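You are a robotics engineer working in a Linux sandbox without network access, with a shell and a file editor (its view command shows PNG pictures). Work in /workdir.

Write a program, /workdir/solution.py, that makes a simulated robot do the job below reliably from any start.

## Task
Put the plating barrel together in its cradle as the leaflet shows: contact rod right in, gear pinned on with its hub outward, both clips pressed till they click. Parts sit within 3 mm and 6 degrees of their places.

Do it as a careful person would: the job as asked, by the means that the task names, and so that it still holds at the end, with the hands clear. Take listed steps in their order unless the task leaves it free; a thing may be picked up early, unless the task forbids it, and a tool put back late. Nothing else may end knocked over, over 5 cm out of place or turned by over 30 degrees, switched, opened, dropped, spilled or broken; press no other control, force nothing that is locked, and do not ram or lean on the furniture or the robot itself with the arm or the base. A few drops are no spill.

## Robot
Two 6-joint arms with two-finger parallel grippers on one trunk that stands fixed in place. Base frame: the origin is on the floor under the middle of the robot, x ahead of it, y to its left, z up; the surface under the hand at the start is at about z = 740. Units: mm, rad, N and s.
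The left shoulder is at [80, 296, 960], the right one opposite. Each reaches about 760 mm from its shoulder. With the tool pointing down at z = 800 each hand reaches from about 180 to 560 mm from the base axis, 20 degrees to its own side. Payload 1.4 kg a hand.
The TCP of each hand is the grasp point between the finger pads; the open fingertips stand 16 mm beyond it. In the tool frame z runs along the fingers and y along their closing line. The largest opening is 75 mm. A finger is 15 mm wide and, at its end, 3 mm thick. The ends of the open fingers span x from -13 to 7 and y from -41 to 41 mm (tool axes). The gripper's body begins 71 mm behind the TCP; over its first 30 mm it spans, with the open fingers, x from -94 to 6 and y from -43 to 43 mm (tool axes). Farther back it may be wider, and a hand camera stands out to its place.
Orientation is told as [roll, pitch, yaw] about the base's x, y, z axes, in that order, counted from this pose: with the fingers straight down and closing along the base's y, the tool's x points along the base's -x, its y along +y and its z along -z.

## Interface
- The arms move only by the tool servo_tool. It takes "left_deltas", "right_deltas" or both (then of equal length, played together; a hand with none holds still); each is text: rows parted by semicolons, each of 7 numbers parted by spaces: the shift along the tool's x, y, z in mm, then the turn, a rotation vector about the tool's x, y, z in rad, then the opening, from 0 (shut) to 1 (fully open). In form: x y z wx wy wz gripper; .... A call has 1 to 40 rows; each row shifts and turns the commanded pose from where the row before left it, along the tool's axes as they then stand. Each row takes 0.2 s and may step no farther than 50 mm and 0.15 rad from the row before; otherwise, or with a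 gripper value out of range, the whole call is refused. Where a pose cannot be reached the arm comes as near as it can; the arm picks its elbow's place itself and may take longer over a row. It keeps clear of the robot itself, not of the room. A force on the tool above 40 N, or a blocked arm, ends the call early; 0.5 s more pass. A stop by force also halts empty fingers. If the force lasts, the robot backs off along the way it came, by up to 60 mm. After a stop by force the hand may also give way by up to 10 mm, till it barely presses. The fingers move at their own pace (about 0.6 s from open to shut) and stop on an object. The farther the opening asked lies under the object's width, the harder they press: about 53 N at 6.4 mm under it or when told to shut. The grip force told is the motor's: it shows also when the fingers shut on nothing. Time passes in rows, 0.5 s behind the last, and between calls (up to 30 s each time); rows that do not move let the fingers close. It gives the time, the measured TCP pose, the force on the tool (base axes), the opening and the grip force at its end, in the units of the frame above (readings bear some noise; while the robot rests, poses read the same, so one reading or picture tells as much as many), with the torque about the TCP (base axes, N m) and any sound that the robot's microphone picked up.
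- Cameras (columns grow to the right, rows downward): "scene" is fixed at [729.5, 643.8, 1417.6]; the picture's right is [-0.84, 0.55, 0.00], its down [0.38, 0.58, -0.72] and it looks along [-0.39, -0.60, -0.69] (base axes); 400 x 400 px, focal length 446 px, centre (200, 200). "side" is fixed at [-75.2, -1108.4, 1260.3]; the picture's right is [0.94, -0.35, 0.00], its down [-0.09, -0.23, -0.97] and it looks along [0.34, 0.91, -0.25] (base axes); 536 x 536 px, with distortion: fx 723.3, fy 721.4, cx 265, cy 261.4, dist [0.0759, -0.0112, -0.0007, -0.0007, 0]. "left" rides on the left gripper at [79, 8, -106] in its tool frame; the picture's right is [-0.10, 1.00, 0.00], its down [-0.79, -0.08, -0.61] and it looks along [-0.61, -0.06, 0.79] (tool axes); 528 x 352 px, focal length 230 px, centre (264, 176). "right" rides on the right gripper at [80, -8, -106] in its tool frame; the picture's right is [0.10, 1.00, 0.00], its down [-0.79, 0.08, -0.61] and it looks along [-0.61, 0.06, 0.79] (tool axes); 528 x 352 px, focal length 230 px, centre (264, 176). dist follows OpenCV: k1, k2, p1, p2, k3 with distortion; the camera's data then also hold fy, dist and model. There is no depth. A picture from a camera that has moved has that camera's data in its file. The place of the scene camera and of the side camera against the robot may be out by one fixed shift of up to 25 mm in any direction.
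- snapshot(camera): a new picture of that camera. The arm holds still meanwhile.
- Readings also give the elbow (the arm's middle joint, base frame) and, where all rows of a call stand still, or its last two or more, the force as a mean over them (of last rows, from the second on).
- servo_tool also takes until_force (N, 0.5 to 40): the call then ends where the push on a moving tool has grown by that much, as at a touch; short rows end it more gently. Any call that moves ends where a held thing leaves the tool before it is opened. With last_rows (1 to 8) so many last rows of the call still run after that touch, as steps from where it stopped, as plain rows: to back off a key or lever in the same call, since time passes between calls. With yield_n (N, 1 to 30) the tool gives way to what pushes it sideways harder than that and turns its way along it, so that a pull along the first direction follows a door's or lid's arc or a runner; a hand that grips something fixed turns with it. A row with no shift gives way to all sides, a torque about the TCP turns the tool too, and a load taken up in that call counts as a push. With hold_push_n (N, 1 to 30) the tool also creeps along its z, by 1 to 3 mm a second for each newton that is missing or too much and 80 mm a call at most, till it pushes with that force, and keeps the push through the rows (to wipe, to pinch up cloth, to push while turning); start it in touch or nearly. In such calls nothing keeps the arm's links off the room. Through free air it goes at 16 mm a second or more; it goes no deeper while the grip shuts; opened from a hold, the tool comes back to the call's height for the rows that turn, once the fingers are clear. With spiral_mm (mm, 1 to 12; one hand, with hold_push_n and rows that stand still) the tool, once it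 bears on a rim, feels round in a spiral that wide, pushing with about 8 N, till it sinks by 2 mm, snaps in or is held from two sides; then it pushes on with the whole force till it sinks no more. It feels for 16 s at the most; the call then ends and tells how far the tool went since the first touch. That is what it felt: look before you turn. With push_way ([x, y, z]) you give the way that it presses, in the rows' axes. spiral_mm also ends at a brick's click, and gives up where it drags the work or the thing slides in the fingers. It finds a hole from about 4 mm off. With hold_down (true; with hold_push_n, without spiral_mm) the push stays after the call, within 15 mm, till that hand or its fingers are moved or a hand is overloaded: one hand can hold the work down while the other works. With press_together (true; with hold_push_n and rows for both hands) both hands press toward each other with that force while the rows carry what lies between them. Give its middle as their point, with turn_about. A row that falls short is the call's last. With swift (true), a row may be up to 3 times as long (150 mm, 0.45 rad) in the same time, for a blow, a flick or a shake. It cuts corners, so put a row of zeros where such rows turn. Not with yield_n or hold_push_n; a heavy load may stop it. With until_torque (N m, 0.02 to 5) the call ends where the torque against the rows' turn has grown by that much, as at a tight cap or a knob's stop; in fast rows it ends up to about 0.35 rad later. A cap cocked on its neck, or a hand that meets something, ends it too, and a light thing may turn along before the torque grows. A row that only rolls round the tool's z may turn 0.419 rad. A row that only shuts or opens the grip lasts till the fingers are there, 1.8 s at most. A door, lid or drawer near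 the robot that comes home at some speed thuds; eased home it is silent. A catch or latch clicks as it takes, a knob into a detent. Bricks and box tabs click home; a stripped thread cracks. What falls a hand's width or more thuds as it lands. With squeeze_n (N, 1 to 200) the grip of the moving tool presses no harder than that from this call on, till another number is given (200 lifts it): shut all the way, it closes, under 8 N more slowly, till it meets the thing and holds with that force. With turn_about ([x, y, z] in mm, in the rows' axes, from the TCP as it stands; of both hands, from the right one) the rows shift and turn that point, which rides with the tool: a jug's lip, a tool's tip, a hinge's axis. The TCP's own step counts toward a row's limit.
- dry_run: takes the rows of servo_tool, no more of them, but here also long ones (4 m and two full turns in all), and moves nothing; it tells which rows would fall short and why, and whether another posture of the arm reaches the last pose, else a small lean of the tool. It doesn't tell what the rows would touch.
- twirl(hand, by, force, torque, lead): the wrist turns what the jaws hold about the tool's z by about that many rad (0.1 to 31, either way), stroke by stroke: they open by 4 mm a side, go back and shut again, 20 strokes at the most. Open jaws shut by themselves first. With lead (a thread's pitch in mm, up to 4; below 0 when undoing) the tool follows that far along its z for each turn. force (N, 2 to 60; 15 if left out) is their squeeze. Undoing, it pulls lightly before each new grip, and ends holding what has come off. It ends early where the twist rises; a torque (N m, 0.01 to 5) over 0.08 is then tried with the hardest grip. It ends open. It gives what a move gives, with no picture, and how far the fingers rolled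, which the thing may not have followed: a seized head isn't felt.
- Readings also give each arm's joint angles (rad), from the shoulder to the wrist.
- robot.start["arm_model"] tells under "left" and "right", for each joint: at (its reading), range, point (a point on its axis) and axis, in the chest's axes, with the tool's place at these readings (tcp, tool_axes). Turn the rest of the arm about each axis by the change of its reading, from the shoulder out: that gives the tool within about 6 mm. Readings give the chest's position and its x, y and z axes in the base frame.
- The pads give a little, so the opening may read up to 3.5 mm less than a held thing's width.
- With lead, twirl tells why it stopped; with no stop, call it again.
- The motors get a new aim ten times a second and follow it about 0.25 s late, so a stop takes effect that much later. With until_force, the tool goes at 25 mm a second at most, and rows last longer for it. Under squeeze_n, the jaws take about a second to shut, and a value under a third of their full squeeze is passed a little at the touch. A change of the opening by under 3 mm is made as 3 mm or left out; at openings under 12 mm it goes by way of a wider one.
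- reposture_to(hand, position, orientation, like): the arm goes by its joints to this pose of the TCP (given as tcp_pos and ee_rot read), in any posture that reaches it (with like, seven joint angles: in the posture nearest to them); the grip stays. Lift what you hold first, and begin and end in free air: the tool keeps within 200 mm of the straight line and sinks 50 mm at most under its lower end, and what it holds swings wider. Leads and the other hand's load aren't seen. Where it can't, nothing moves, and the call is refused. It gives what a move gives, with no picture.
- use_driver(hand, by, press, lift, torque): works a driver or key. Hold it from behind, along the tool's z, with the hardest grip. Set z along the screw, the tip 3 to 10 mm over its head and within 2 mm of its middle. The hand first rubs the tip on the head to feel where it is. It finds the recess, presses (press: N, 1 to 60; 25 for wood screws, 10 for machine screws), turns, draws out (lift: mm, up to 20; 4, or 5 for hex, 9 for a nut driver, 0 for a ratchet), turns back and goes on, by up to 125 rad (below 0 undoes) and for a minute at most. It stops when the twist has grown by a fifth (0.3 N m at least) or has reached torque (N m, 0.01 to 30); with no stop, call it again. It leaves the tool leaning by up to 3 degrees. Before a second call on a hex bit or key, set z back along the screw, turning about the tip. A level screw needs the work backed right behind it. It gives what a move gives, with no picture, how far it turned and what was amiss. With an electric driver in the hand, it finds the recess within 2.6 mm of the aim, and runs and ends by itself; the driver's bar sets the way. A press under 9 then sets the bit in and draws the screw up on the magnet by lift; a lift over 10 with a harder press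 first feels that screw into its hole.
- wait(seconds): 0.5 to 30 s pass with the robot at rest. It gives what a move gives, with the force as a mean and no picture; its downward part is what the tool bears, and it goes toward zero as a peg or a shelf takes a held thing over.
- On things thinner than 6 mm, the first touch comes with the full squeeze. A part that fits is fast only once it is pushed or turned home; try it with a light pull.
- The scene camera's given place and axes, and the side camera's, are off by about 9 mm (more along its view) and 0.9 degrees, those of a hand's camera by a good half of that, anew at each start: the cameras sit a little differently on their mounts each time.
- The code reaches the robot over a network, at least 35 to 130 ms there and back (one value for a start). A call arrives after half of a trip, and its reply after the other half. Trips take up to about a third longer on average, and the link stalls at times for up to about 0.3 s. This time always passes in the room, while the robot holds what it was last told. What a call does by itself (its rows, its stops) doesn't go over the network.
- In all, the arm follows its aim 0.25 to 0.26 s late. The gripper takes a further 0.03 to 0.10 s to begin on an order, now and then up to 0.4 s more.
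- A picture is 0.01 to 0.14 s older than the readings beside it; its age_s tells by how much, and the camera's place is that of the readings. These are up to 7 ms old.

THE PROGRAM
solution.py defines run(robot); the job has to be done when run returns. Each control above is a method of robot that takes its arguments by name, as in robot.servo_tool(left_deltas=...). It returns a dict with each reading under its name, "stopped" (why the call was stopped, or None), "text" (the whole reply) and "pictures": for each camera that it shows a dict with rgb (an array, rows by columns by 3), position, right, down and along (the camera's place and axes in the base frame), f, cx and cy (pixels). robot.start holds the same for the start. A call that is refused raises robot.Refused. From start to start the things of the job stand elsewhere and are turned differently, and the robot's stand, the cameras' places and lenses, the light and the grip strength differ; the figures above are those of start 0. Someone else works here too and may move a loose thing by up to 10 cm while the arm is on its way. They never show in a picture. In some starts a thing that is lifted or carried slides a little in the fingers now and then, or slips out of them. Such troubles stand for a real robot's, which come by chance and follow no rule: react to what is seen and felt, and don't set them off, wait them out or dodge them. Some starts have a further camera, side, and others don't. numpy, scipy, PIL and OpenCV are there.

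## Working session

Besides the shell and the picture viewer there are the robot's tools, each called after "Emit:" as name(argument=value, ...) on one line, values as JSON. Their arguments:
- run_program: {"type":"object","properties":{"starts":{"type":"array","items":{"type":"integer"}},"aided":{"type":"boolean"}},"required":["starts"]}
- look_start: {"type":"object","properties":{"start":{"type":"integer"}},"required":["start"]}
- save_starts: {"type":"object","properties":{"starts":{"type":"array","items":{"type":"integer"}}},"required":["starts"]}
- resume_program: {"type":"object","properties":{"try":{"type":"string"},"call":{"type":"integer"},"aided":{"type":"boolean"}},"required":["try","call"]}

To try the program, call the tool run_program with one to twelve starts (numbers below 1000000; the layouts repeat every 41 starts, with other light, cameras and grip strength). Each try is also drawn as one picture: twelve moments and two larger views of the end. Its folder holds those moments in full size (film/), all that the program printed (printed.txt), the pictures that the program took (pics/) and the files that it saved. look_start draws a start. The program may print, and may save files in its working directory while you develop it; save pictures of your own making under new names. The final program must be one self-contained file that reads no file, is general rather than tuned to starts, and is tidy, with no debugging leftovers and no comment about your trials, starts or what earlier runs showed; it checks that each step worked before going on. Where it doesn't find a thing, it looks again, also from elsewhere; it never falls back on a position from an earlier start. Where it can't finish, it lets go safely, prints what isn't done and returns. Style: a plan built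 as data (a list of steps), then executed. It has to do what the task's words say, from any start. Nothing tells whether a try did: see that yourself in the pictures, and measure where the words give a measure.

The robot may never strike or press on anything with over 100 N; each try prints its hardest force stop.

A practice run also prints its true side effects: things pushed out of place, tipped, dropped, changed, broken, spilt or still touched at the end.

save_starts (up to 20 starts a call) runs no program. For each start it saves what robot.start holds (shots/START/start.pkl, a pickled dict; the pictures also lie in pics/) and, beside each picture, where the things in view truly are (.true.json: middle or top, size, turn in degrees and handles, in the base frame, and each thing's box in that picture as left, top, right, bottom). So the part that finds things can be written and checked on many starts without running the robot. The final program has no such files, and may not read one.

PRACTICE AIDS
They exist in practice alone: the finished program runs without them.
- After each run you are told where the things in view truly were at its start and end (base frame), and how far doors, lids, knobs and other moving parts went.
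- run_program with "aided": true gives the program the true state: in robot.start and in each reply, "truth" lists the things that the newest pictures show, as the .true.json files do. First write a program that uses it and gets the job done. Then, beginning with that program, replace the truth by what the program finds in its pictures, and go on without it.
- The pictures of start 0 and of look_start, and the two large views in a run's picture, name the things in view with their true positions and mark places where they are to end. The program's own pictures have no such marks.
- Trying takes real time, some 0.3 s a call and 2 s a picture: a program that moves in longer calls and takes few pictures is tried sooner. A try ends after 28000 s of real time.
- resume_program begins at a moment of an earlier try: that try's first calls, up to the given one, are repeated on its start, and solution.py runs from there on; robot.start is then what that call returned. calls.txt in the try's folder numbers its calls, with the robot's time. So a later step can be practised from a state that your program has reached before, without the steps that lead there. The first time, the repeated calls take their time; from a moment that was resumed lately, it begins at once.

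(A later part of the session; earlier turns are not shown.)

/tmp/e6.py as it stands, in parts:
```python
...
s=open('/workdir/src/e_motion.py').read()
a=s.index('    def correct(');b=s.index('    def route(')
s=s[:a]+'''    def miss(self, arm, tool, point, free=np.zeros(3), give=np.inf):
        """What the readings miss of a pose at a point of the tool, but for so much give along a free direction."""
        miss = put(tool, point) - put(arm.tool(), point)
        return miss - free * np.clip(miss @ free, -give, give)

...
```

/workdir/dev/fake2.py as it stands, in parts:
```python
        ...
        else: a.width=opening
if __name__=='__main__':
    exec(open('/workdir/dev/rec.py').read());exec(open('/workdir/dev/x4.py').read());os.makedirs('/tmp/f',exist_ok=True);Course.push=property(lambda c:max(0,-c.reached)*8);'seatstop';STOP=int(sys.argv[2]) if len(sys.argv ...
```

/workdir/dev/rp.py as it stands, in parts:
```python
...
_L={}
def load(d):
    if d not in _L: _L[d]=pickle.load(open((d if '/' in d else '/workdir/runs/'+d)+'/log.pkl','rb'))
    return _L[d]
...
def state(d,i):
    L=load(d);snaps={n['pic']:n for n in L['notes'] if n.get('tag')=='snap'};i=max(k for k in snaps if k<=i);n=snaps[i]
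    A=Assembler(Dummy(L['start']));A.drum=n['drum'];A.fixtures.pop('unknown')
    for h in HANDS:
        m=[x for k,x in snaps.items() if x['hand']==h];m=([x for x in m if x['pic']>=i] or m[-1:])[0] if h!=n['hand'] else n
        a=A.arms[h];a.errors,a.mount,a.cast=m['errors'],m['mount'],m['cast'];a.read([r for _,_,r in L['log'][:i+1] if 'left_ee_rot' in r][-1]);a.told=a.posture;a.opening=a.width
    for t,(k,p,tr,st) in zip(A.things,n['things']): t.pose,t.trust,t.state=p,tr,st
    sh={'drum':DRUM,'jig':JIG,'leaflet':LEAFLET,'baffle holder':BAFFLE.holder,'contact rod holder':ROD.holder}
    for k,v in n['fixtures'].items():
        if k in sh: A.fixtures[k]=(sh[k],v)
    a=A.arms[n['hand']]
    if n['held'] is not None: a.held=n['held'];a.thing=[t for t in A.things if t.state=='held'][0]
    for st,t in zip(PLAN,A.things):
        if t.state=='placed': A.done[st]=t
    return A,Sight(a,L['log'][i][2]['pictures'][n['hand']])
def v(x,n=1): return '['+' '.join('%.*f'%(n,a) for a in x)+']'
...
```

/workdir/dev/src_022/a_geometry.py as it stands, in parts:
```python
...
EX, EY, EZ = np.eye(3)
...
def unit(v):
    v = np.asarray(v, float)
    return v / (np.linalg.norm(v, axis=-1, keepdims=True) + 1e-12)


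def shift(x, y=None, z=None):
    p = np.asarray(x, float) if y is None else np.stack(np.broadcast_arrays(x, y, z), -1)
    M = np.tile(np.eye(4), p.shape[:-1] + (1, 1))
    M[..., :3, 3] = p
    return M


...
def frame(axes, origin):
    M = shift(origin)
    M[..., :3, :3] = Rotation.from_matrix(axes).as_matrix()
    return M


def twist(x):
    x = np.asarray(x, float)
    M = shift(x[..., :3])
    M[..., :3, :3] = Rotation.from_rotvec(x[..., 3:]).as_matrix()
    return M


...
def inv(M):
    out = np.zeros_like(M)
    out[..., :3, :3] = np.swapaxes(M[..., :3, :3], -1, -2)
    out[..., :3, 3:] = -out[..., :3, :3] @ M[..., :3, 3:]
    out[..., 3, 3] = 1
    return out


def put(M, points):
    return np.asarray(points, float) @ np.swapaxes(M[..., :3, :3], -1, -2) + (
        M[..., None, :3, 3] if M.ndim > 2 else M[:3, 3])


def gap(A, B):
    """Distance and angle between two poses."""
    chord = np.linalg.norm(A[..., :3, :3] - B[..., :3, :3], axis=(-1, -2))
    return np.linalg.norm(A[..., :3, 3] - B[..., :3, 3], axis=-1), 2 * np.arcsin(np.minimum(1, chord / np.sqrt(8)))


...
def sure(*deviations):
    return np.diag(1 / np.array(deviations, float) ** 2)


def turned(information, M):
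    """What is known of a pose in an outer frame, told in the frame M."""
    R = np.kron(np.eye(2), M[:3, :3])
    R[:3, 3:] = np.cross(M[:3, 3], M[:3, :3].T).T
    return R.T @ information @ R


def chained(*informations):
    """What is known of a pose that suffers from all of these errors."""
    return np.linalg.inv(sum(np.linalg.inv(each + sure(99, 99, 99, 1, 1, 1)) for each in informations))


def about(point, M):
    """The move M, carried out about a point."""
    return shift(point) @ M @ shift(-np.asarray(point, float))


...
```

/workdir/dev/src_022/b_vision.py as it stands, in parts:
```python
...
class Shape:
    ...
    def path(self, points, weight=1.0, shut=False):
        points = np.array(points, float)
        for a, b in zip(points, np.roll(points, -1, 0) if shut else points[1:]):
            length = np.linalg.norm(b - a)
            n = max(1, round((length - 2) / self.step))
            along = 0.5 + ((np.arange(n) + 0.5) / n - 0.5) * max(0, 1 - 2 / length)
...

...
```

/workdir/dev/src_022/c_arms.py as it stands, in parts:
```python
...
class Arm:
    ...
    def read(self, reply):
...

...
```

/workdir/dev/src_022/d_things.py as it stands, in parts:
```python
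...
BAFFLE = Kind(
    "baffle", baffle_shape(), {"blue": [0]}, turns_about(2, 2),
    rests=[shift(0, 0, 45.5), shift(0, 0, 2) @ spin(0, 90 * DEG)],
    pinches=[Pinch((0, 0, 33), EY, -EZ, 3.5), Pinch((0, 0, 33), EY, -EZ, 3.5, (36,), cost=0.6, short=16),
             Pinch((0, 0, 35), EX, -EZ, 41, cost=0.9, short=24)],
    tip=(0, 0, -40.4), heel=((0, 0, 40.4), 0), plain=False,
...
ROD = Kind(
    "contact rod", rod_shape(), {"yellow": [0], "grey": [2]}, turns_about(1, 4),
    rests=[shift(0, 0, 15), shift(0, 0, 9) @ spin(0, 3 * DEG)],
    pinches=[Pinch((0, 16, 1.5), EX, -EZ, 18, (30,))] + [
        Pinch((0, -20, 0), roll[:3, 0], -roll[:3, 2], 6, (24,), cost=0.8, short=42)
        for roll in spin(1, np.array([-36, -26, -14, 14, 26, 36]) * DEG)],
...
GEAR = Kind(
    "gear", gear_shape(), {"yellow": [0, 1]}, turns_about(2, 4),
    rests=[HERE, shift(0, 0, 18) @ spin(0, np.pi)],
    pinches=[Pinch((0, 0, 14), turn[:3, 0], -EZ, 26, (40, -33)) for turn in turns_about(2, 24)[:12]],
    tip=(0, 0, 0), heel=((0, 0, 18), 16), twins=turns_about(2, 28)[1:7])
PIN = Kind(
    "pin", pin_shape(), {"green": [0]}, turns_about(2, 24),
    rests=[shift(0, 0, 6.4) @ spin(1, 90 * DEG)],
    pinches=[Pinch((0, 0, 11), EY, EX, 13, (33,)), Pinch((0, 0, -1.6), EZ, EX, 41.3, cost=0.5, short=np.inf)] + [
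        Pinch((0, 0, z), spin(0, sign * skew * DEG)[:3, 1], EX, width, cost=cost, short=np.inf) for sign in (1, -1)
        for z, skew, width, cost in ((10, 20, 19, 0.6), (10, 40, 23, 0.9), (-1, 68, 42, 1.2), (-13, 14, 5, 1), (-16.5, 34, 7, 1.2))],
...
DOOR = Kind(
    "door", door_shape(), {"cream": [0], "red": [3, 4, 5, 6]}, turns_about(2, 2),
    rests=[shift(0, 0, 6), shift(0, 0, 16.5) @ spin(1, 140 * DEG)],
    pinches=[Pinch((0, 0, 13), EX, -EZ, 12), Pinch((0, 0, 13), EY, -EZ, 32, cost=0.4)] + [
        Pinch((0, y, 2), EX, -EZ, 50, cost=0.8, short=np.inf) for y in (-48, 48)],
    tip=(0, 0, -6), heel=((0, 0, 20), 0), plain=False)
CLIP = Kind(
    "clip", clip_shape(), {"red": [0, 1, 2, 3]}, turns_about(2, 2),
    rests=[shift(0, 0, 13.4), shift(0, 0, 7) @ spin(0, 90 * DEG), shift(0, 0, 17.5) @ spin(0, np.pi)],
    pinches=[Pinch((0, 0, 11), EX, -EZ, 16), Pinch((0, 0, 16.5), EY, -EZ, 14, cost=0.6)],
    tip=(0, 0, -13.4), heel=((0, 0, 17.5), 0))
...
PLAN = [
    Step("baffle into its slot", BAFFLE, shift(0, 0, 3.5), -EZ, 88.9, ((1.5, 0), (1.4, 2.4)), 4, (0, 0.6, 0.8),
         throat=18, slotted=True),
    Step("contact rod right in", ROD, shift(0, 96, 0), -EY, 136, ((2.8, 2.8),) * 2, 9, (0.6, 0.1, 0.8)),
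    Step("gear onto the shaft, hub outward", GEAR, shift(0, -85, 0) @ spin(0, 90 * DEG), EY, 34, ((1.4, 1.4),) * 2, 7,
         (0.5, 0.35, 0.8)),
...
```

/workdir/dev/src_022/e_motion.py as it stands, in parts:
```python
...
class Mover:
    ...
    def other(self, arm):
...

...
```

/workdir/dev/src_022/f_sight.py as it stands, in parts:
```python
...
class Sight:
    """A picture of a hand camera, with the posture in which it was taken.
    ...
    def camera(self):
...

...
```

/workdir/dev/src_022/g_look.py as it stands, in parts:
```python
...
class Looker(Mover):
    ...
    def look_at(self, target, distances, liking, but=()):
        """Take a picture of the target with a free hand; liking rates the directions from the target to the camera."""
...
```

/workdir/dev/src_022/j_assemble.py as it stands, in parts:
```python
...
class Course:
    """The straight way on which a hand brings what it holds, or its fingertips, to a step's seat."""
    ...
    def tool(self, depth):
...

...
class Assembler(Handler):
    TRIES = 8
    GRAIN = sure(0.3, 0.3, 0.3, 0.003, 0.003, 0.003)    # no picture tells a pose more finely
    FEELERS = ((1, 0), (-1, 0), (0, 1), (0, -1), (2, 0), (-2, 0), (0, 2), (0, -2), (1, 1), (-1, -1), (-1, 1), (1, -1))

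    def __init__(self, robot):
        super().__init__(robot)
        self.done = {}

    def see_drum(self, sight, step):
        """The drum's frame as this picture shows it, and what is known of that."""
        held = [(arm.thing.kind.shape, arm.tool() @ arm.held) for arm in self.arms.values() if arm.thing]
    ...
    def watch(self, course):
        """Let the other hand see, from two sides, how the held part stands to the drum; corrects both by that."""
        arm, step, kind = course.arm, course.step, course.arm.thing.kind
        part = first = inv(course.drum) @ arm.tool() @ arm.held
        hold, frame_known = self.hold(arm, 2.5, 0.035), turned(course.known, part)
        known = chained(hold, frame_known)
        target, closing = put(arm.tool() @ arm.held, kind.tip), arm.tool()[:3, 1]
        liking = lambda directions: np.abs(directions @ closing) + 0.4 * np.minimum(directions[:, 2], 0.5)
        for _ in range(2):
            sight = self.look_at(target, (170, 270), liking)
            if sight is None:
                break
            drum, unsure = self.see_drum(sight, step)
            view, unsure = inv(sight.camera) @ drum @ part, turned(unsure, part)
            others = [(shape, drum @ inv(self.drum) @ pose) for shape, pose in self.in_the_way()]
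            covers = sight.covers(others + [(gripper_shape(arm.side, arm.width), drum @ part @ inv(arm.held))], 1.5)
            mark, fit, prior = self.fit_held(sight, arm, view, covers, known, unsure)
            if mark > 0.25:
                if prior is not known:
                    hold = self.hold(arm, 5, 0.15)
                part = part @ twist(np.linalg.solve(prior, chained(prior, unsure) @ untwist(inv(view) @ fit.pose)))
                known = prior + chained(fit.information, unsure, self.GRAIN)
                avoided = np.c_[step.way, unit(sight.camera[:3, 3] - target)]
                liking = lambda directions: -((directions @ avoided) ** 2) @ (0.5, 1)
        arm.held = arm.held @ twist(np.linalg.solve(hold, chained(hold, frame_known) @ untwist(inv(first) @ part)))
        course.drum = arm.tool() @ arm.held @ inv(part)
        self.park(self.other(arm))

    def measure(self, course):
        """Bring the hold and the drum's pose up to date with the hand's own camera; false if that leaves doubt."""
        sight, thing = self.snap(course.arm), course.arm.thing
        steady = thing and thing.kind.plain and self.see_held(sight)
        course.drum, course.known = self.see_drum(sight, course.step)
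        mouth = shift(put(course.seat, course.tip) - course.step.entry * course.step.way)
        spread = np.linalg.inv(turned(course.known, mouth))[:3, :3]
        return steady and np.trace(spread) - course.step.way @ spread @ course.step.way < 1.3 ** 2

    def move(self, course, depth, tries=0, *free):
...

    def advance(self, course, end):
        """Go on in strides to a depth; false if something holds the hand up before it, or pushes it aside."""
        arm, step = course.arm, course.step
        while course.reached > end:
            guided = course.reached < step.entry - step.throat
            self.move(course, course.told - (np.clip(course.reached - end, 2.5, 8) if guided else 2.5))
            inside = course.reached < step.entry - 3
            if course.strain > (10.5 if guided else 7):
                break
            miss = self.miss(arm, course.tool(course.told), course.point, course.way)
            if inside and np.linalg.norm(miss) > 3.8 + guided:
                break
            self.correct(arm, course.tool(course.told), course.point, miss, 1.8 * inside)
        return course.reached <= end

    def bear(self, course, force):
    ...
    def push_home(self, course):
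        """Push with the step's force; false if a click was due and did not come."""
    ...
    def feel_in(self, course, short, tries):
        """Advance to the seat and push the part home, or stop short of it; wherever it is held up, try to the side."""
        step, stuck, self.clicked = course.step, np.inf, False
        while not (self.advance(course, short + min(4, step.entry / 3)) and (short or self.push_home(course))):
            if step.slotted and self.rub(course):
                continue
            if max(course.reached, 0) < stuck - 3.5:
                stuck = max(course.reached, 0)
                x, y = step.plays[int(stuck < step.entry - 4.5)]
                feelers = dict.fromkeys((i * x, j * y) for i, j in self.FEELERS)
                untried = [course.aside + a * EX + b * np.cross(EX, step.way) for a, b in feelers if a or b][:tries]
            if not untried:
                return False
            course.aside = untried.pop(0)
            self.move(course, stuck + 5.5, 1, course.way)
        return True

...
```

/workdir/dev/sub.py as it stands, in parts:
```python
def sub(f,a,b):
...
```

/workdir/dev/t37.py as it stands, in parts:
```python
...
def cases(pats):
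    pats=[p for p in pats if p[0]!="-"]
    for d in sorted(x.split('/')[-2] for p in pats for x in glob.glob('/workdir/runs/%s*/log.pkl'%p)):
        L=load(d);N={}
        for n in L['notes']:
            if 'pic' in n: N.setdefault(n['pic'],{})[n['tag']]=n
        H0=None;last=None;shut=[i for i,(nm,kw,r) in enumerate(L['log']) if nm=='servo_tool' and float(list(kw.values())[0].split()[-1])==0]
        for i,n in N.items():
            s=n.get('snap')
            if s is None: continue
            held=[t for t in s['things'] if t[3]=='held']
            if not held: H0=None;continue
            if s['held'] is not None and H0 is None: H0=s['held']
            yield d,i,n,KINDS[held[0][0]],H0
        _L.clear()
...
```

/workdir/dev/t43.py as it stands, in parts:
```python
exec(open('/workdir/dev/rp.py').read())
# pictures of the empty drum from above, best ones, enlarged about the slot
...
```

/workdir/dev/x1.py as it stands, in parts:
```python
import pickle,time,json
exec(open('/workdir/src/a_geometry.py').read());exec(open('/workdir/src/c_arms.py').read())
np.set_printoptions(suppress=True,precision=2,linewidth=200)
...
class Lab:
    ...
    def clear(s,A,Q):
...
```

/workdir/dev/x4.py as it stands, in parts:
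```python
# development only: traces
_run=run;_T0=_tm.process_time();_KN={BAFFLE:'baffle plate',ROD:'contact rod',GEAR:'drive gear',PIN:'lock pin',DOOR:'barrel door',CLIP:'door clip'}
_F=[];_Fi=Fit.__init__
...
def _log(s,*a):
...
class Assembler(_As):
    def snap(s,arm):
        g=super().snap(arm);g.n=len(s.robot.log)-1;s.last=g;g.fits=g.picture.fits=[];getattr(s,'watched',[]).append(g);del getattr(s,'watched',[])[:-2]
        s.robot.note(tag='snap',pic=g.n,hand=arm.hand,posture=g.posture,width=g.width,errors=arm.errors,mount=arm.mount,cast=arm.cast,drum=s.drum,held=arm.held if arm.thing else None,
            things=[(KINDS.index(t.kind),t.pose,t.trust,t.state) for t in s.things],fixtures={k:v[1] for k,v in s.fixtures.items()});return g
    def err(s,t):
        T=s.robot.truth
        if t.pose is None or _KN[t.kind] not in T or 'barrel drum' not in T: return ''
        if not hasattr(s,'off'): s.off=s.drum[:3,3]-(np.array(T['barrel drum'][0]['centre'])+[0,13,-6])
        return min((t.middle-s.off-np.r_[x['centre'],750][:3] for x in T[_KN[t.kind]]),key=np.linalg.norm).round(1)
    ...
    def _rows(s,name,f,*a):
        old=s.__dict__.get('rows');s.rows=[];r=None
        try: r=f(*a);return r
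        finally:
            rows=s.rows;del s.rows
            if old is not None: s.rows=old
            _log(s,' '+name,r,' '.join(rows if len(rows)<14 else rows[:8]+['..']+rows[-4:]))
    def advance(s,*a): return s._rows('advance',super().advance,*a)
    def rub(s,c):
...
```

```bash
cd /workdir; export OMP_NUM_THREADS=1; cp -r src dev/src_023; cat dev/sub.py; cat > /tmp/e.py <<'EOF'
exec(open('/workdir/dev/sub.py').read())
sub('src/a_geometry.py','''def about(point, M):''','''def doubt(information, point, way):
    """How far a point may be off across a way, given what is known of the frame that both are told in."""
    spread = np.linalg.inv(turned(information, shift(point)))[:3, :3]
    return np.sqrt(np.trace(spread) - way @ spread @ way)


def about(point, M):''')
sub('src/j_assemble.py','''        liking = lambda directions: np.abs(directions @ closing) + 0.4 * np.minimum(directions[:, 2], 0.5)
        for _ in range(2):
            sight = self.look_at(target, (170, 270), liking)
            if sight is None:
                break
            drum, unsure = self.see_drum(sight, step)
            view, unsure = inv(sight.camera) @ drum @ part, turned(unsure, part)
''','''        taken = []

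        def liking(directions):
            if taken:
                return -((directions @ np.transpose(taken)) ** 2).max(1) - 0.5 * (directions @ step.way) ** 2
            return np.abs(directions @ closing) + 0.4 * np.minimum(directions[:, 2], 0.5)

        for _ in range(4):
            if len(taken) > 1 and doubt(known, kind.tip, step.way @ part[:3, :3]) < self.ENOUGH:
                break
            sight = self.look_at(target, (170, 270), liking)
            if sight is None:
                break
            drum, unsure = self.see_drum(sight, step)
            view = inv(sight.camera) @ drum @ part
            unsure = chained(turned(unsure, part), turned(self.DEPTH, inv(along(put(view, kind.middle))) @ view))
''')
sub('src/j_assemble.py','''                avoided = np.c_[step.way, unit(sight.camera[:3, 3] - target)]
                liking = lambda directions: -((directions @ avoided) ** 2) @ (0.5, 1)
''','''                taken.append(unit(sight.camera[:3, 3] - target))
''')
sub('src/j_assemble.py','''        mouth = shift(put(course.seat, course.tip) - course.step.entry * course.step.way)
        spread = np.linalg.inv(turned(course.known, mouth))[:3, :3]
        return steady and np.trace(spread) - course.step.way @ spread @ course.step.way < 1.3 ** 2
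''','''        mouth = put(course.seat, course.tip) - course.step.entry * course.step.way
        return steady and doubt(course.known, mouth, course.step.way) < self.ENOUGH
''')
sub('src/j_assemble.py','''    FEELERS =''','''    DEPTH = sure(0.1, 0.1, 2.5, 0.015, 0.015, 0.001)    # nor this finely along its line of sight
    ENOUGH = 1.3                                        # the doubt with which a tip is brought to its mouth
    FEELERS =''')
sub('src/a_geometry.py','''def twist(x):''','''def along(ray):
    """A frame at the end of a ray, with its z along it."""
    across = unit(np.cross(EY, ray))
    return frame(np.c_[across, np.cross(unit(ray), across), unit(ray)], ray)


def twist(x):''')
EOF
python /tmp/e.py; grep -n "along" src/*.py | grep -v '"""' | grep -v "#" | head -20
cat > dev/t60.py <<'EOF'
# replay of all watches
exec(open('/workdir/dev/rp.py').read())
KN={BAFFLE:'baffle plate',ROD:'contact rod',GEAR:'drive gear',PIN:'lock pin',DOOR:'barrel door',CLIP:'door clip'}
def cases(d):
    L=load(d);snaps=[n for n in L['notes'] if n.get('tag')=='snap'];W={n['pic'] for n in L['notes'] if n.get('tag')=='watch'}
    for k,n in enumerate(snaps[:-2]):
        if n['pic'] not in W and snaps[k+1]['pic'] in W and n['held'] is not None:
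            ws=[]
            for m in snaps[k+1:]:
                if m['pic'] in W: ws.append(m['pic'])
                else: break
            yield n['pic'],ws
def one(d,i,ws,depth):
    L=load(d);A,g=state(d,i);a=g.arm;kind=a.thing.kind;step=[s for s in PLAN if s.kind is kind][0]
    if kind is CLIP: return
    P=inv(A.drum)@a.tool()@a.held;seats=step.seat@kind.turns;seat=seats[np.argmin(gap(seats,P)[1])]
    c=Course(a,step,seat,kind.tip,A.drum);A.snap=lambda arm:g;A.measure(c);left=list(ws);A.DEPTH=depth;out=[]
    def look(*x):
        if not left: return None
        j=left.pop(0);o=A.other(a);r=[r for _,_,r in L['log'][:j+1] if 'left_ee_rot' in r][-1];o.read(r);return Sight(o,L['log'][j][2]['pictures'][o.hand])
    A.look_at=look;A.park=lambda arm:None
    global doubt
    old=doubt
    def dbt(*x): out.append(old(*x));return 9
    doubt=dbt
    try: A.watch(c)
    finally: doubt=old
    T={}
    for t in L['log'][ws[-1]][2].get('truth') or []: T.setdefault(t['name'],[]).append(t)
    if KN[kind] not in T or 'barrel drum' not in T: return
    est=put(inv(c.drum)@a.tool()@a.held,kind.middle);o=np.array(T['barrel drum'][0]['centre'])+[0,13,-6]
    return kind.name,min((est-(np.r_[t['centre'],0][:3]-o) for t in T[KN[kind]]),key=np.linalg.norm),out[-1] if out else 0,put(inv(c.drum)@a.tool()@a.held,kind.tip)
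if __name__=='__main__':
    for d in sorted(sum([glob.glob('/workdir/runs/%s*'%p) for p in sys.argv[1:]],[])):
        if not os.path.exists(d+'/log.pkl'): continue
        for i,ws in cases(d):
            R=[one(d,i,ws,D) for D in (sure(.01,.01,.01,1e-4,1e-4,1e-4),sure(.1,.1,2.5,.015,.015,.001),sure(.1,.1,6,.03,.03,.001))]
            if R[0]: print(d[-12:],i,R[0][0],*['%s %.2f tip%s |'%(v(r[1]),r[2],v(r[3]-R[0][3])) for r in R],flush=True)
        _L.clear()
EOF
timeout 550 python dev/t60.py 020 018
```

```text
def sub(f,a,b):
    s=open('/workdir/'+f).read();assert s.count(a)>=1,(f,a);open('/workdir/'+f,'w').write(s.replace(a,b))
src/a_geometry.py:46:def along(ray):
src/b_vision.py:21:            along = 0.5 + ((np.arange(n) + 0.5) / n - 0.5) * max(0, 1 - 2 / length)
src/b_vision.py:22:            self.add(a + np.outer(along, b - a), np.tile(b - a, (n, 1)), weight)
src/b_vision.py:84:        along = np.clip(middles @ line / (line @ line), 0, 1)
src/b_vision.py:85:        near = np.linalg.norm(middles - np.outer(along, line), axis=1) < self.bounds[:, 3] + target[3] + 2 * abs(grow)
src/b_vision.py:189:        along = np.arange(-reach - 1, reach + 1.01, 0.5)
src/b_vision.py:190:        lines = pixels[:, None] + along[:, None] * normals[:, None]
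src/b_vision.py:200:        return along[2:-2] + 0.25 * peak * (a - c) / np.minimum(a - 2 * b + c, -1e-9), clear
src/d_shapes.py:29:    right, along = np.array([-0.0973 * side, 0.9953, 0]), np.array([-0.609, -0.0595 * side, 0.791])
src/d_shapes.py:30:    return frame(np.c_[right, np.cross(along, right), along], (79.5, 7.7 * side, -106.4))
src/i_handle.py:97:    def hold(self, arm, along, turn):
src/i_handle.py:99:        return turned(sure(along, 0.5, along, 0.012, turn, 0.012), shift(-self.PADS) @ arm.held)
src/j_assemble.py:107:            unsure = chained(turned(unsure, part), turned(self.DEPTH, inv(along(put(view, kind.middle))) @ view))
/018_start10 64 baffle [0.1 -0.5 -0.2] 0.77 tip[0.0 0.0 0.0] | [0.1 -0.5 -0.1] 0.85 tip[0.0 0.0 0.0] | [0.0 -0.5 -0.1] 0.91 tip[0.0 -0.1 0.0] |
/018_start10 109 baffle [0.1 -0.3 -0.4] 1.17 tip[0.0 0.0 0.0] | [0.1 -0.3 -0.4] 1.20 tip[-0.0 -0.1 -0.0] | [0.6 -0.6 0.5] 1.05 tip[0.6 -0.5 0.9] |
/018_start10 138 baffle [0.4 0.6 0.5] 0.77 tip[0.0 0.0 0.0] | [0.4 0.6 0.5] 0.89 tip[0.0 -0.0 0.0] | [0.5 0.6 0.5] 0.96 tip[0.1 -0.1 0.0] |
/018_start10 165 baffle [0.2 -0.8 -0.7] 0.00 tip[0.0 0.0 0.0] | [0.2 -0.8 -0.7] 0.00 tip[0.1 0.1 -0.0] | [0.2 -0.8 -0.8] 0.00 tip[0.1 0.2 -0.0] |
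/018_start10 192 baffle [0.2 -0.4 -0.6] 0.75 tip[0.0 0.0 0.0] | [0.2 -0.4 -0.6] 0.77 tip[0.0 0.0 -0.0] | [0.2 -0.4 -0.6] 0.78 tip[0.1 0.0 -0.0] |
/018_start10 220 baffle [-0.5 0.0 -0.0] 0.74 tip[0.0 0.0 0.0] | [-0.5 0.0 -0.0] 0.79 tip[0.1 0.0 0.0] | [-0.5 -0.0 -0.1] 0.83 tip[0.1 0.0 -0.0] |
/018_start10 248 baffle [0.3 0.0 0.0] 0.82 tip[0.0 0.0 0.0] | [0.3 0.0 -0.0] 0.84 tip[-0.0 0.0 -0.0] | [0.3 0.0 -0.1] 0.86 tip[-0.0 0.0 -0.1] |
/018_start14 57 baffle [0.4 -1.4 -0.8] 0.70 tip[0.0 0.0 0.0] | [0.4 -1.5 -0.9] 0.80 tip[0.0 -0.2 -0.0] | [0.4 -1.5 -0.9] 0.88 tip[-0.0 -0.3 -0.1] |
/018_start14 121 baffle [0.2 0.7 0.6] 0.95 tip[0.0 0.0 0.0] | [0.2 0.7 0.6] 0.97 tip[-0.0 0.0 -0.1] | [0.2 0.7 0.5] 0.99 tip[-0.0 0.1 -0.1] |
/018_start14 153 baffle [0.2 -0.9 -0.3] 0.95 tip[0.0 0.0 0.0] | [0.2 -0.9 -0.3] 0.98 tip[0.0 0.0 -0.0] | [0.2 -0.9 -0.3] 1.00 tip[0.0 0.0 -0.0] |
/018_start14 182 baffle [0.4 0.4 -0.3] 0.74 tip[0.0 0.0 0.0] | [0.4 0.4 -0.3] 0.79 tip[-0.0 0.1 0.0] | [0.4 0.5 -0.3] 0.83 tip[-0.1 0.2 0.0] |
/018_start14 210 baffle [0.5 -0.2 -0.1] 0.93 tip[0.0 0.0 0.0] | [0.5 -0.2 -0.1] 0.96 tip[-0.0 0.1 0.0] | [0.5 -0.2 -0.1] 0.99 tip[-0.1 0.2 -0.0] |
/018_start14 236 baffle [0.5 -0.6 0.8] 0.76 tip[0.0 0.0 0.0] | [0.6 -0.6 0.7] 0.79 tip[0.0 0.0 -0.0] | [0.6 -0.6 0.7] 0.82 tip[-0.0 0.0 -0.0] |
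/018_start14 265 baffle [0.4 -0.3 0.1] 0.88 tip[0.0 0.0 0.0] | [0.4 -0.3 0.1] 0.92 tip[-0.0 0.0 0.0] | [0.4 -0.3 0.1] 0.96 tip[0.0 0.0 -0.0] |
s/018_start2 59 baffle [1.0 -0.3 -0.1] 0.75 tip[0.0 0.0 0.0] | [0.9 -0.3 -0.1] 0.79 tip[-0.0 0.0 -0.0] | [0.9 -0.3 -0.2] 0.83 tip[-0.1 0.0 -0.1] |
s/018_start2 86 baffle [0.5 -1.1 0.2] 0.79 tip[0.0 0.0 0.0] | [0.5 -1.1 0.1] 0.83 tip[-0.0 -0.0 -0.0] | [0.5 -1.1 0.2] 0.87 tip[-0.0 0.0 -0.0] |
s/018_start2 113 baffle [0.2 -1.0 -0.2] 0.70 tip[0.0 0.0 0.0] | [0.2 -1.0 -0.2] 0.77 tip[-0.0 -0.1 -0.0] | [0.2 -1.0 -0.3] 0.82 tip[-0.1 -0.1 -0.1] |
s/018_start2 191 baffle [0.2 -0.9 0.4] 0.76 tip[0.0 0.0 0.0] | [0.2 -0.9 0.4] 0.78 tip[-0.0 0.0 0.0] | [0.2 -0.9 0.4] 0.80 tip[-0.0 0.0 0.0] |
s/018_start2 242 baffle [0.6 -0.8 -0.3] 0.80 tip[0.0 0.0 0.0] | [0.6 -0.8 -0.3] 0.82 tip[-0.0 -0.0 0.0] | [0.6 -0.8 -0.3] 0.84 tip[-0.0 0.0 -0.0] |
s/018_start2 276 baffle [-0.3 -1.3 0.2] 0.85 tip[0.0 0.0 0.0] | [-0.3 -1.3 0.2] 0.88 tip[0.0 -0.0 -0.0] | [-0.3 -1.3 0.2] 0.91 tip[0.0 0.0 -0.0] |
s/018_start2 304 baffle [-0.2 -0.2 -0.1] 0.77 tip[0.0 0.0 0.0] | [-0.2 -0.2 -0.1] 0.78 tip[0.0 -0.0 -0.0] | [-0.2 -0.2 -0.2] 0.79 tip[0.0 -0.0 -0.0] |
/018_start25 55 baffle [0.2 0.3 -0.3] 0.76 tip[0.0 0.0 0.0] | [0.2 0.3 -0.3] 0.78 tip[0.0 0.0 -0.0] | [0.2 0.3 -0.3] 0.79 tip[0.1 0.0 -0.0] |
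/018_start25 85 baffle [0.1 -0.1 -0.1] 0.87 tip[0.0 0.0 0.0] | [0.1 -0.1 -0.1] 0.90 tip[0.0 0.0 -0.0] | [0.1 -0.1 -0.1] 0.93 tip[0.0 0.0 -0.0] |
/018_start25 112 baffle [0.5 0.0 -1.2] 1.02 tip[0.0 0.0 0.0] | [0.5 -0.0 -0.9] 1.05 tip[0.0 -0.0 0.2] | [0.6 0.0 -1.1] 1.09 tip[0.1 0.0 0.1] |
/018_start25 138 baffle [-0.5 -0.2 0.8] 0.80 tip[0.0 0.0 0.0] | [-0.5 -0.2 0.8] 0.89 tip[0.0 -0.1 0.1] | [-0.4 -0.2 0.8] 0.96 tip[0.0 -0.1 0.0] |
/018_start25 165 baffle [-0.1 -0.5 0.7] 0.80 tip[0.0 0.0 0.0] | [-0.1 -0.6 0.7] 0.84 tip[-0.0 0.0 0.0] | [-0.1 -0.6 0.7] 0.88 tip[-0.0 0.0 0.0] |
/018_start25 194 baffle [-0.2 -0.9 -0.0] 0.79 tip[0.0 0.0 0.0] | [-0.2 -0.9 -0.0] 0.83 tip[-0.0 -0.0 0.0] | [-0.2 -0.9 0.0] 0.88 tip[-0.1 -0.0 0.0] |
/018_start25 242 baffle [-0.8 -0.4 0.5] 0.77 tip[0.0 0.0 0.0] | [-0.8 -0.4 0.6] 0.79 tip[0.0 0.0 0.1] | [-0.8 -0.4 0.7] 0.79 tip[0.0 0.1 0.1] |
s/018_start7 61 baffle [-0.0 -0.1 -0.2] 0.77 tip[0.0 0.0 0.0] | [0.0 -0.0 -0.2] 0.83 tip[0.0 0.1 -0.0] | [0.0 0.0 -0.4] 0.89 tip[0.0 0.2 -0.2] |
s/018_start7 89 baffle [-0.1 -0.3 0.5] 0.78 tip[0.0 0.0 0.0] | [-0.1 -0.4 0.5] 0.83 tip[0.0 -0.1 0.0] | [-0.1 -0.4 0.5] 0.89 tip[0.1 -0.2 0.0] |
s/018_start7 116 baffle [-0.4 -0.2 -0.0] 0.87 tip[0.0 0.0 0.0] | [-0.4 -0.2 -0.0] 0.91 tip[0.0 0.0 0.0] | [-0.4 -0.2 -0.0] 0.95 tip[0.0 0.0 0.0] |
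s/018_start7 142 baffle [-0.1 -0.5 0.3] 0.75 tip[0.0 0.0 0.0] | [-0.1 -0.5 0.4] 0.78 tip[-0.0 -0.0 0.0] | [-0.1 -0.5 0.4] 0.81 tip[-0.0 -0.0 0.0] |
s/018_start7 169 baffle [-0.6 0.2 0.6] 0.90 tip[0.0 0.0 0.0] | [-0.6 0.1 0.5] 0.92 tip[-0.0 -0.0 -0.0] | [-0.6 0.1 0.5] 0.95 tip[-0.0 -0.0 -0.1] |
s/018_start7 196 baffle [-0.2 0.1 0.7] 0.69 tip[0.0 0.0 0.0] | [-0.2 0.0 0.7] 0.81 tip[-0.0 -0.1 -0.0] | [-0.3 0.0 0.7] 0.88 tip[0.0 -0.1 0.0] |
s/018_start7 223 baffle [-0.3 -0.6 -0.4] 0.72 tip[0.0 0.0 0.0] | [-0.3 -0.6 -0.4] 0.77 tip[-0.0 -0.0 -0.0] | [-0.3 -0.6 -0.4] 0.80 tip[-0.0 -0.0 -0.0] |
/020_start20 57 baffle [1.0 0.2 -0.8] 0.98 tip[0.0 0.0 0.0] | [0.9 0.1 -0.7] 1.01 tip[-0.1 -0.1 0.1] | [0.9 0.1 -0.7] 1.06 tip[-0.1 -0.1 0.1] |
/020_start20 125 contact rod [-5.8 -4.9 2.5] 2.41 tip[0.0 0.0 0.0] | [-3.0 -3.1 1.0] 2.54 tip[3.9 1.8 -1.9] | [-2.3 -1.9 0.5] 2.82 tip[4.5 3.0 -1.9] |
/020_start20 194 contact rod [1.6 -1.2 0.1] 1.38 tip[0.0 0.0 0.0] | [1.6 -1.2 0.2] 1.70 tip[-0.4 0.0 0.2] | [1.6 -1.1 0.1] 2.00 tip[-0.9 0.0 0.5] |
/020_start20 464 door [-0.4 0.3 -0.2] 0.00 tip[0.0 0.0 0.0] | [-0.3 0.3 -0.2] 0.00 tip[0.1 -0.0 -0.0] | [-0.2 0.3 -0.3] 0.00 tip[0.2 -0.0 -0.1] |
/020_start22 61 baffle [-0.2 -0.6 0.5] 0.73 tip[0.0 0.0 0.0] | [-0.2 -0.6 0.4] 0.83 tip[-0.0 0.0 -0.0] | [-0.2 -0.6 0.4] 0.89 tip[-0.0 0.0 -0.0] |
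/020_start22 146 baffle [-0.2 2.3 97.1] 0.00 tip[0.0 0.0 0.0] | [-0.2 2.3 97.1] 0.00 tip[0.0 0.0 0.0] | [-0.2 2.3 97.1] 0.00 tip[0.0 0.0 0.0] |
/020_start22 199 contact rod [0.2 -1.5 0.3] 1.38 tip[0.0 0.0 0.0] | [0.2 -1.5 0.2] 1.81 tip[-0.1 0.0 0.0] | [0.2 -1.7 0.2] 2.21 tip[-0.2 -0.1 0.0] |
/020_start22 261 gear [0.3 -0.3 0.7] 0.97 tip[0.0 0.0 0.0] | [0.3 -0.3 0.7] 0.99 tip[0.0 -0.0 0.0] | [0.3 -0.3 0.8] 1.00 tip[-0.0 -0.0 0.1] |
/020_start22 391 door [0.9 -0.9 0.0] 0.00 tip[0.0 0.0 0.0] | [0.8 -0.9 -0.0] 0.00 tip[0.0 -0.0 -0.0] | [0.9 -1.1 0.0] 0.84 tip[0.1 -0.2 0.0] |
/020_start25 58 baffle [0.9 -0.4 -0.3] 0.68 tip[0.0 0.0 0.0] | [0.9 -0.4 -0.4] 0.71 tip[0.1 -0.1 -0.1] | [0.9 -0.4 -0.5] 0.74 tip[0.1 -0.1 -0.1] |
/020_start25 111 contact rod [-1.2 -0.6 0.7] 1.33 tip[0.0 0.0 0.0] | [-1.3 -0.7 0.8] 1.72 tip[-0.4 -0.1 0.2] | [-1.4 -0.3 0.8] 2.11 tip[-0.9 0.3 0.4] |
/020_start25 272 door [0.4 -0.4 -0.3] 0.82 tip[0.0 0.0 0.0] | [0.4 -0.4 -0.3] 0.83 tip[-0.0 -0.0 0.0] | [0.3 -0.5 -0.3] 0.84 tip[-0.1 -0.1 -0.0] |
/020_start28 58 baffle [0.6 0.0 0.5] 0.81 tip[0.0 0.0 0.0] | [0.6 0.0 0.5] 0.83 tip[0.0 0.0 0.0] | [0.6 0.0 0.5] 0.85 tip[0.0 -0.0 -0.0] |
/020_start28 117 contact rod [0.2 -0.8 -0.3] 1.01 tip[0.0 0.0 0.0] | [0.2 -0.8 -0.3] 1.29 tip[-0.3 -0.1 0.0] | [0.1 -1.5 -0.3] 1.64 tip[-0.7 -0.7 -0.0] |
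/020_start28 190 gear [-0.2 -1.0 -0.2] 0.88 tip[0.0 0.0 0.0] | [-0.2 -1.0 -0.2] 0.91 tip[-0.0 -0.0 -0.0] | [-0.2 -1.0 -0.3] 0.93 tip[-0.0 -0.0 -0.0] |
/020_start28 312 door [0.9 0.4 -0.2] 0.00 tip[0.0 0.0 0.0] | [0.8 0.4 -0.2] 0.00 tip[-0.0 0.0 0.0] | [0.8 0.4 -0.1] 0.00 tip[-0.0 -0.0 0.0] |
```

```bash
cd /workdir; sed -i 's/def along(ray)/def sightline(ray)/' src/a_geometry.py; sed -i 's/inv(along(put/inv(sightline(put/' src/j_assemble.py; python - <<'EOF'
import glob,re,numpy as np
for f in sorted(glob.glob('/workdir/runs/01[4-9]*/trace.txt')+glob.glob('/workdir/runs/02*/trace.txt')):
    L=open(f).read().split('\n');step='';prev=None
    for k,l in enumerate(L):
        if 'STEP' in l: step=l.split()[3]
        if 'advance False' in l:
            m=re.findall(r'(-?\d+):(-?[\d.]+)\[(-?[\d.]+) (-?[\d.]+)\]F(-?\d+)',l)
            if m and np.hypot(float(m[-1][2]),float(m[-1][3]))>3.8:
                nxt=[x for x in L[k+1:k+5] if 'advance' in x or 'rub' in x or 'watch' in x][:1]
                print(f.split('/')[-2],step,m[-1],'->',nxt[0][9:26] if nxt else '')
EOF
```

```text
014_start8 0 ('69', '74.8', '0.0', '6.3', '8') ->   advance False 7
014_start8 0 ('71', '75.3', '-1.6', '4.4', '5') ->   advance False 7
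014_start8 0 ('71', '75.8', '0.9', '3.7', '5') ->   advance False 7
014_start9 0 ('78', '86.8', '8.9', '1.9', '9') ->   advance True 90
015_start1 0 ('78', '81.8', '4.5', '-1.1', '18') ->   advance False 8
015_start1 0 ('80', '82.8', '5.6', '-2.2', '11') ->   advance False 8
015_start1 0 ('80', '82.7', '4.7', '-1.3', '15') ->   advance False 8
015_start1 0 ('78', '82.7', '5.2', '-0.3', '20') ->   advance False 8
015_start1 0 ('81', '83.6', '4.5', '-1.6', '13') ->   advance False 8
015_start1 0 ('81', '83.6', '3.9', '0.8', '14') ->   advance False 8
015_start1 0 ('81', '83.8', '4.0', '-1.3', '14') ->   advance False 8
015_start1 0 ('81', '83.3', '5.6', '-0.1', '15') ->   advance False 8
015_start1 0 ('81', '83.5', '5.0', '-2.0', '13') ->   advance False 8
015_start1 0 ('81', '83.7', '4.4', '-0.4', '14') ->   advance False 8
015_start1 0 ('81', '83.7', '3.3', '-2.0', '13') ->   advance False 8
015_start1 0 ('81', '83.7', '3.7', '2.7', '14') ->   advance False 8
015_start1 0 ('81', '83.6', '5.6', '-1.4', '15') -> 
015_start22 0 ('70', '75.6', '0.9', '-4.1', '5') ->   advance False 7
015_start22 0 ('69', '75.4', '0.8', '-6.1', '4') ->   advance False 7
015_start22 0 ('71', '76.0', '-3.3', '2.6', '5') ->   advance False 7
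015_start22 0 ('89', '92.9', '5.4', '0.6', '11') ->   advance True 96
015_start22 0 ('78', '79.1', '-3.5', '2.4', '16') ->   advance False 8
015_start22 0 ('70', '72.7', '-3.5', '1.7', '10') ->   advance False 7
015_start22 0 ('68', '71.3', '-5.4', '0.2', '13') ->   advance False 7
015_start22 0 ('67', '71.0', '-5.0', '-0.1', '14') ->   advance False 7
015_start22 0 ('25', '29.8', '-5.2', '1.3', '17') ->   advance False 7
015_start5 5 ('3', '5.8', '3.7', '2.7', '19') -> 
015_start9 0 ('78', '86.8', '5.9', '3.6', '8') ->   advance True 90
016_start10 0 ('83', '87.8', '5.6', '-1.7', '7') ->   advance False 9
016_start19 0 ('83', '87.2', '6.2', '3.5', '10') ->   advance False 9
016_start19 0 ('90', '83.2', '-5.2', '-6.0', '3') ->   advance False 8
016_start19 0 ('86', '82.0', '-3.3', '-5.1', '6') ->   advance False 8
016_start19 0 ('86', '82.0', '-1.6', '-3.9', '9') ->   advance False 8
016_start19 0 ('86', '81.6', '-2.7', '-4.2', '11') ->   advance False 8
016_start19 0 ('86', '81.8', '-3.8', '-2.4', '12') ->   advance False 8
016_start19 0 ('83', '88.0', '4.2', '0.8', '13') ->   advance False 9
016_start19 0 ('86', '88.9', '2.9', '2.6', '8') ->   advance False 9
016_start25 0 ('83', '88.6', '4.2', '1.5', '8') ->   advance False 9
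016_start25 0 ('89', '84.0', '-2.2', '-4.2', '5') ->   advance False 8
016_start25 0 ('87', '83.3', '-2.5', '-3.7', '8') ->   advance False 8
016_start7 0 ('83', '87.3', '4.3', '-5.4', '17') ->   advance False 9
016_start7 0 ('85', '87.9', '3.5', '-3.0', '12') ->   advance False 9
016_start7 0 ('85', '88.0', '5.5', '-1.3', '15') ->   advance False 9
016_start7 0 ('88', '88.6', '4.6', '-1.7', '13') ->   advance False 9
016_start7 0 ('88', '88.3', '5.4', '0.1', '14') -> 
016_start7 0 ('83', '87.2', '5.3', '-2.8', '14') ->   advance False 9
016_start7 0 ('85', '87.7', '4.2', '-1.7', '16') ->   advance False 9
016_start7 0 ('85', '87.9', '6.2', '-1.1', '15') ->   advance False 9
016_start7 0 ('88', '88.2', '4.5', '0.1', '14') ->   advance False 9
016_start7 0 ('85', '88.0', '3.5', '1.7', '15') ->   advance False 9
016_start7 0 ('88', '88.1', '5.5', '-1.0', '13') -> 
016_start7 0 ('83', '87.0', '3.9', '-2.2', '19') ->   advance False 9
016_start7 0 ('88', '88.0', '4.8', '-0.5', '15') ->   advance False 9
016_start7 0 ('85', '87.5', '4.1', '-1.3', '17') ->   advance False 9
016_start7 0 ('88', '88.0', '3.5', '1.6', '16') ->   advance False 9
016_start7 0 ('85', '87.5', '5.6', '-0.6', '15') -> 
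016_start7 0 ('83', '87.2', '6.1', '3.4', '17') ->   advance False 9
016_start7 0 ('85', '87.7', '6.0', '1.5', '14') -> 
016_start7 0 ('86', '85.9', '0.5', '-3.9', '10') ->   advance False 8
016_start7 0 ('86', '85.7', '3.6', '1.4', '10') ->   advance False 8
016_start7 1 ('104', '111.2', '-2.7', '-4.0', '9') ->   advance False 1
016_start7 1 ('101', '110.4', '1.3', '-8.0', '9') ->   advance False 1
016_start7 1 ('101', '110.7', '-1.4', '-6.0', '9') ->   advance False 1
016_start7 1 ('101', '110.4', '-2.9', '-6.8', '9') ->   advance False 1
016_start7 1 ('101', '110.6', '-2.5', '-6.5', '10') -> 
017_start10 0 ('83', '83.1', '-1.4', '4.6', '5') ->   advance False 8
017_start10 0 ('85', '84.3', '1.7', '3.5', '3') ->   advance False 8
017_start10 0 ('85', '82.9', '-0.2', '4.8', '1') ->   advance False 8
017_start10 0 ('85', '84.3', '0.5', '5.0', '3') ->   advance False 8
017_start10 0 ('85', '84.4', '-2.0', '3.7', '5') ->   advance False 8
017_start10 0 ('85', '84.8', '1.2', '4.1', '2') -> 
017_start10 0 ('71', '73.9', '4.0', '-0.7', '5') -> 
017_start10 0 ('81', '83.0', '-1.7', '-3.6', '-0') ->   advance False 8
017_start14 0 ('82', '88.0', '3.2', '2.8', '7') ->   advance False 9
017_start14 0 ('81', '87.7', '3.3', '2.8', '5') ->   advance True 91
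017_start14 0 ('82', '84.1', '1.7', '4.2', '-1') ->   advance False 8
017_start19 0 ('82', '87.3', '4.7', '1.0', '5') ->   advance False 9
017_start19 0 ('88', '84.8', '-3.0', '4.6', '-0') ->   advance True 90
017_start2 0 ('80', '86.8', '3.2', '4.0', '4') ->   advance False 9
017_start2 0 ('80', '87.0', '3.5', '2.8', '7') ->   advance False 9
017_start25 0 ('79', '87.6', '3.9', '0.9', '5') ->   advance False 9
017_start25 0 ('73', '86.5', '4.2', '2.8', '4') ->   advance False 9
017_start25 0 ('84', '85.2', '-0.9', '4.2', '-2') ->   advance False 8
017_start25 0 ('84', '85.9', '-0.3', '3.8', '-0') ->   advance False 8
017_start25 0 ('82', '87.5', '4.2', '-1.9', '4') ->   advance False 9
017_start7 0 ('77', '86.1', '4.8', '2.2', '6') ->   advance False 8
017_start7 0 ('82', '87.1', '3.8', '2.8', '7') ->   advance False 8
018_start14 0 ('78', '82.2', '3.6', '1.8', '2') ->   rub False x3 82
018_start14 0 ('72', '75.0', '3.9', '0.8', '6') ->   rub True x3 75.
020_start20 1 ('105', '109.0', '5.0', '-0.1', '1') ->   advance False 1
020_start20 1 ('90', '105.6', '3.2', '-3.1', '6') ->   advance False 1
020_start20 1 ('90', '105.8', '0.3', '-5.1', '6') ->   advance False 1
020_start20 1 ('106', '111.6', '-5.8', '-2.4', '1') ->   advance False 1
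020_start20 1 ('90', '105.3', '1.8', '-5.3', '6') ->   advance False 1
020_start20 1 ('95', '105.8', '2.2', '-3.9', '6') ->   advance False 1
020_start20 1 ('95', '106.2', '-0.5', '-5.0', '4') ->   advance False 1
020_start20 1 ('103', '107.5', '-2.4', '-4.2', '3') ->   advance False 1
020_start20 1 ('87', '104.6', '3.8', '-4.8', '8') -> 
```

```bash
cd /workdir; export OMP_NUM_THREADS=1; cat > /tmp/e.py <<'EOF'
exec(open('/workdir/dev/sub.py').read())
sub('src/j_assemble.py','''    def advance(self, course, end):
        """Go on in strides to a depth; false if something holds the hand up before it, or pushes it aside."""
''','''    def advance(self, course, end):
        """Go on in strides to a depth, unless something holds the hand up or pushes it aside; gives the way left."""
''')
sub('src/j_assemble.py','''        return course.reached <= end
''','''        return course.reached - end
''')
sub('src/j_assemble.py','''        while not (self.advance(course, short + min(4, step.entry / 3)) and (short or self.push_home(course))):
''','''        near, near_enough = np.minimum((4, 9), step.entry / 3)
        while self.advance(course, short + near) > near_enough - near or not (short or self.push_home(course)):
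''')
sub('dev/x4.py',"def advance(s,*a): return s._rows('advance',super().advance,*a)","def advance(s,*a): return s._rows('advance',super().advance,*a)")
sub('dev/x4.py',"_log(s,' '+name,r,","_log(s,' '+name,(r<=0) if name=='advance' and r is not None else r,")
sub('dev/x4.py',"del getattr(s,'watched',[])[:-2]","del getattr(s,'watched',[])[:-4]")
EOF
python /tmp/e.py && bash dev/mk.sh dev/x4.py && echo ok
```

```text
ok
```

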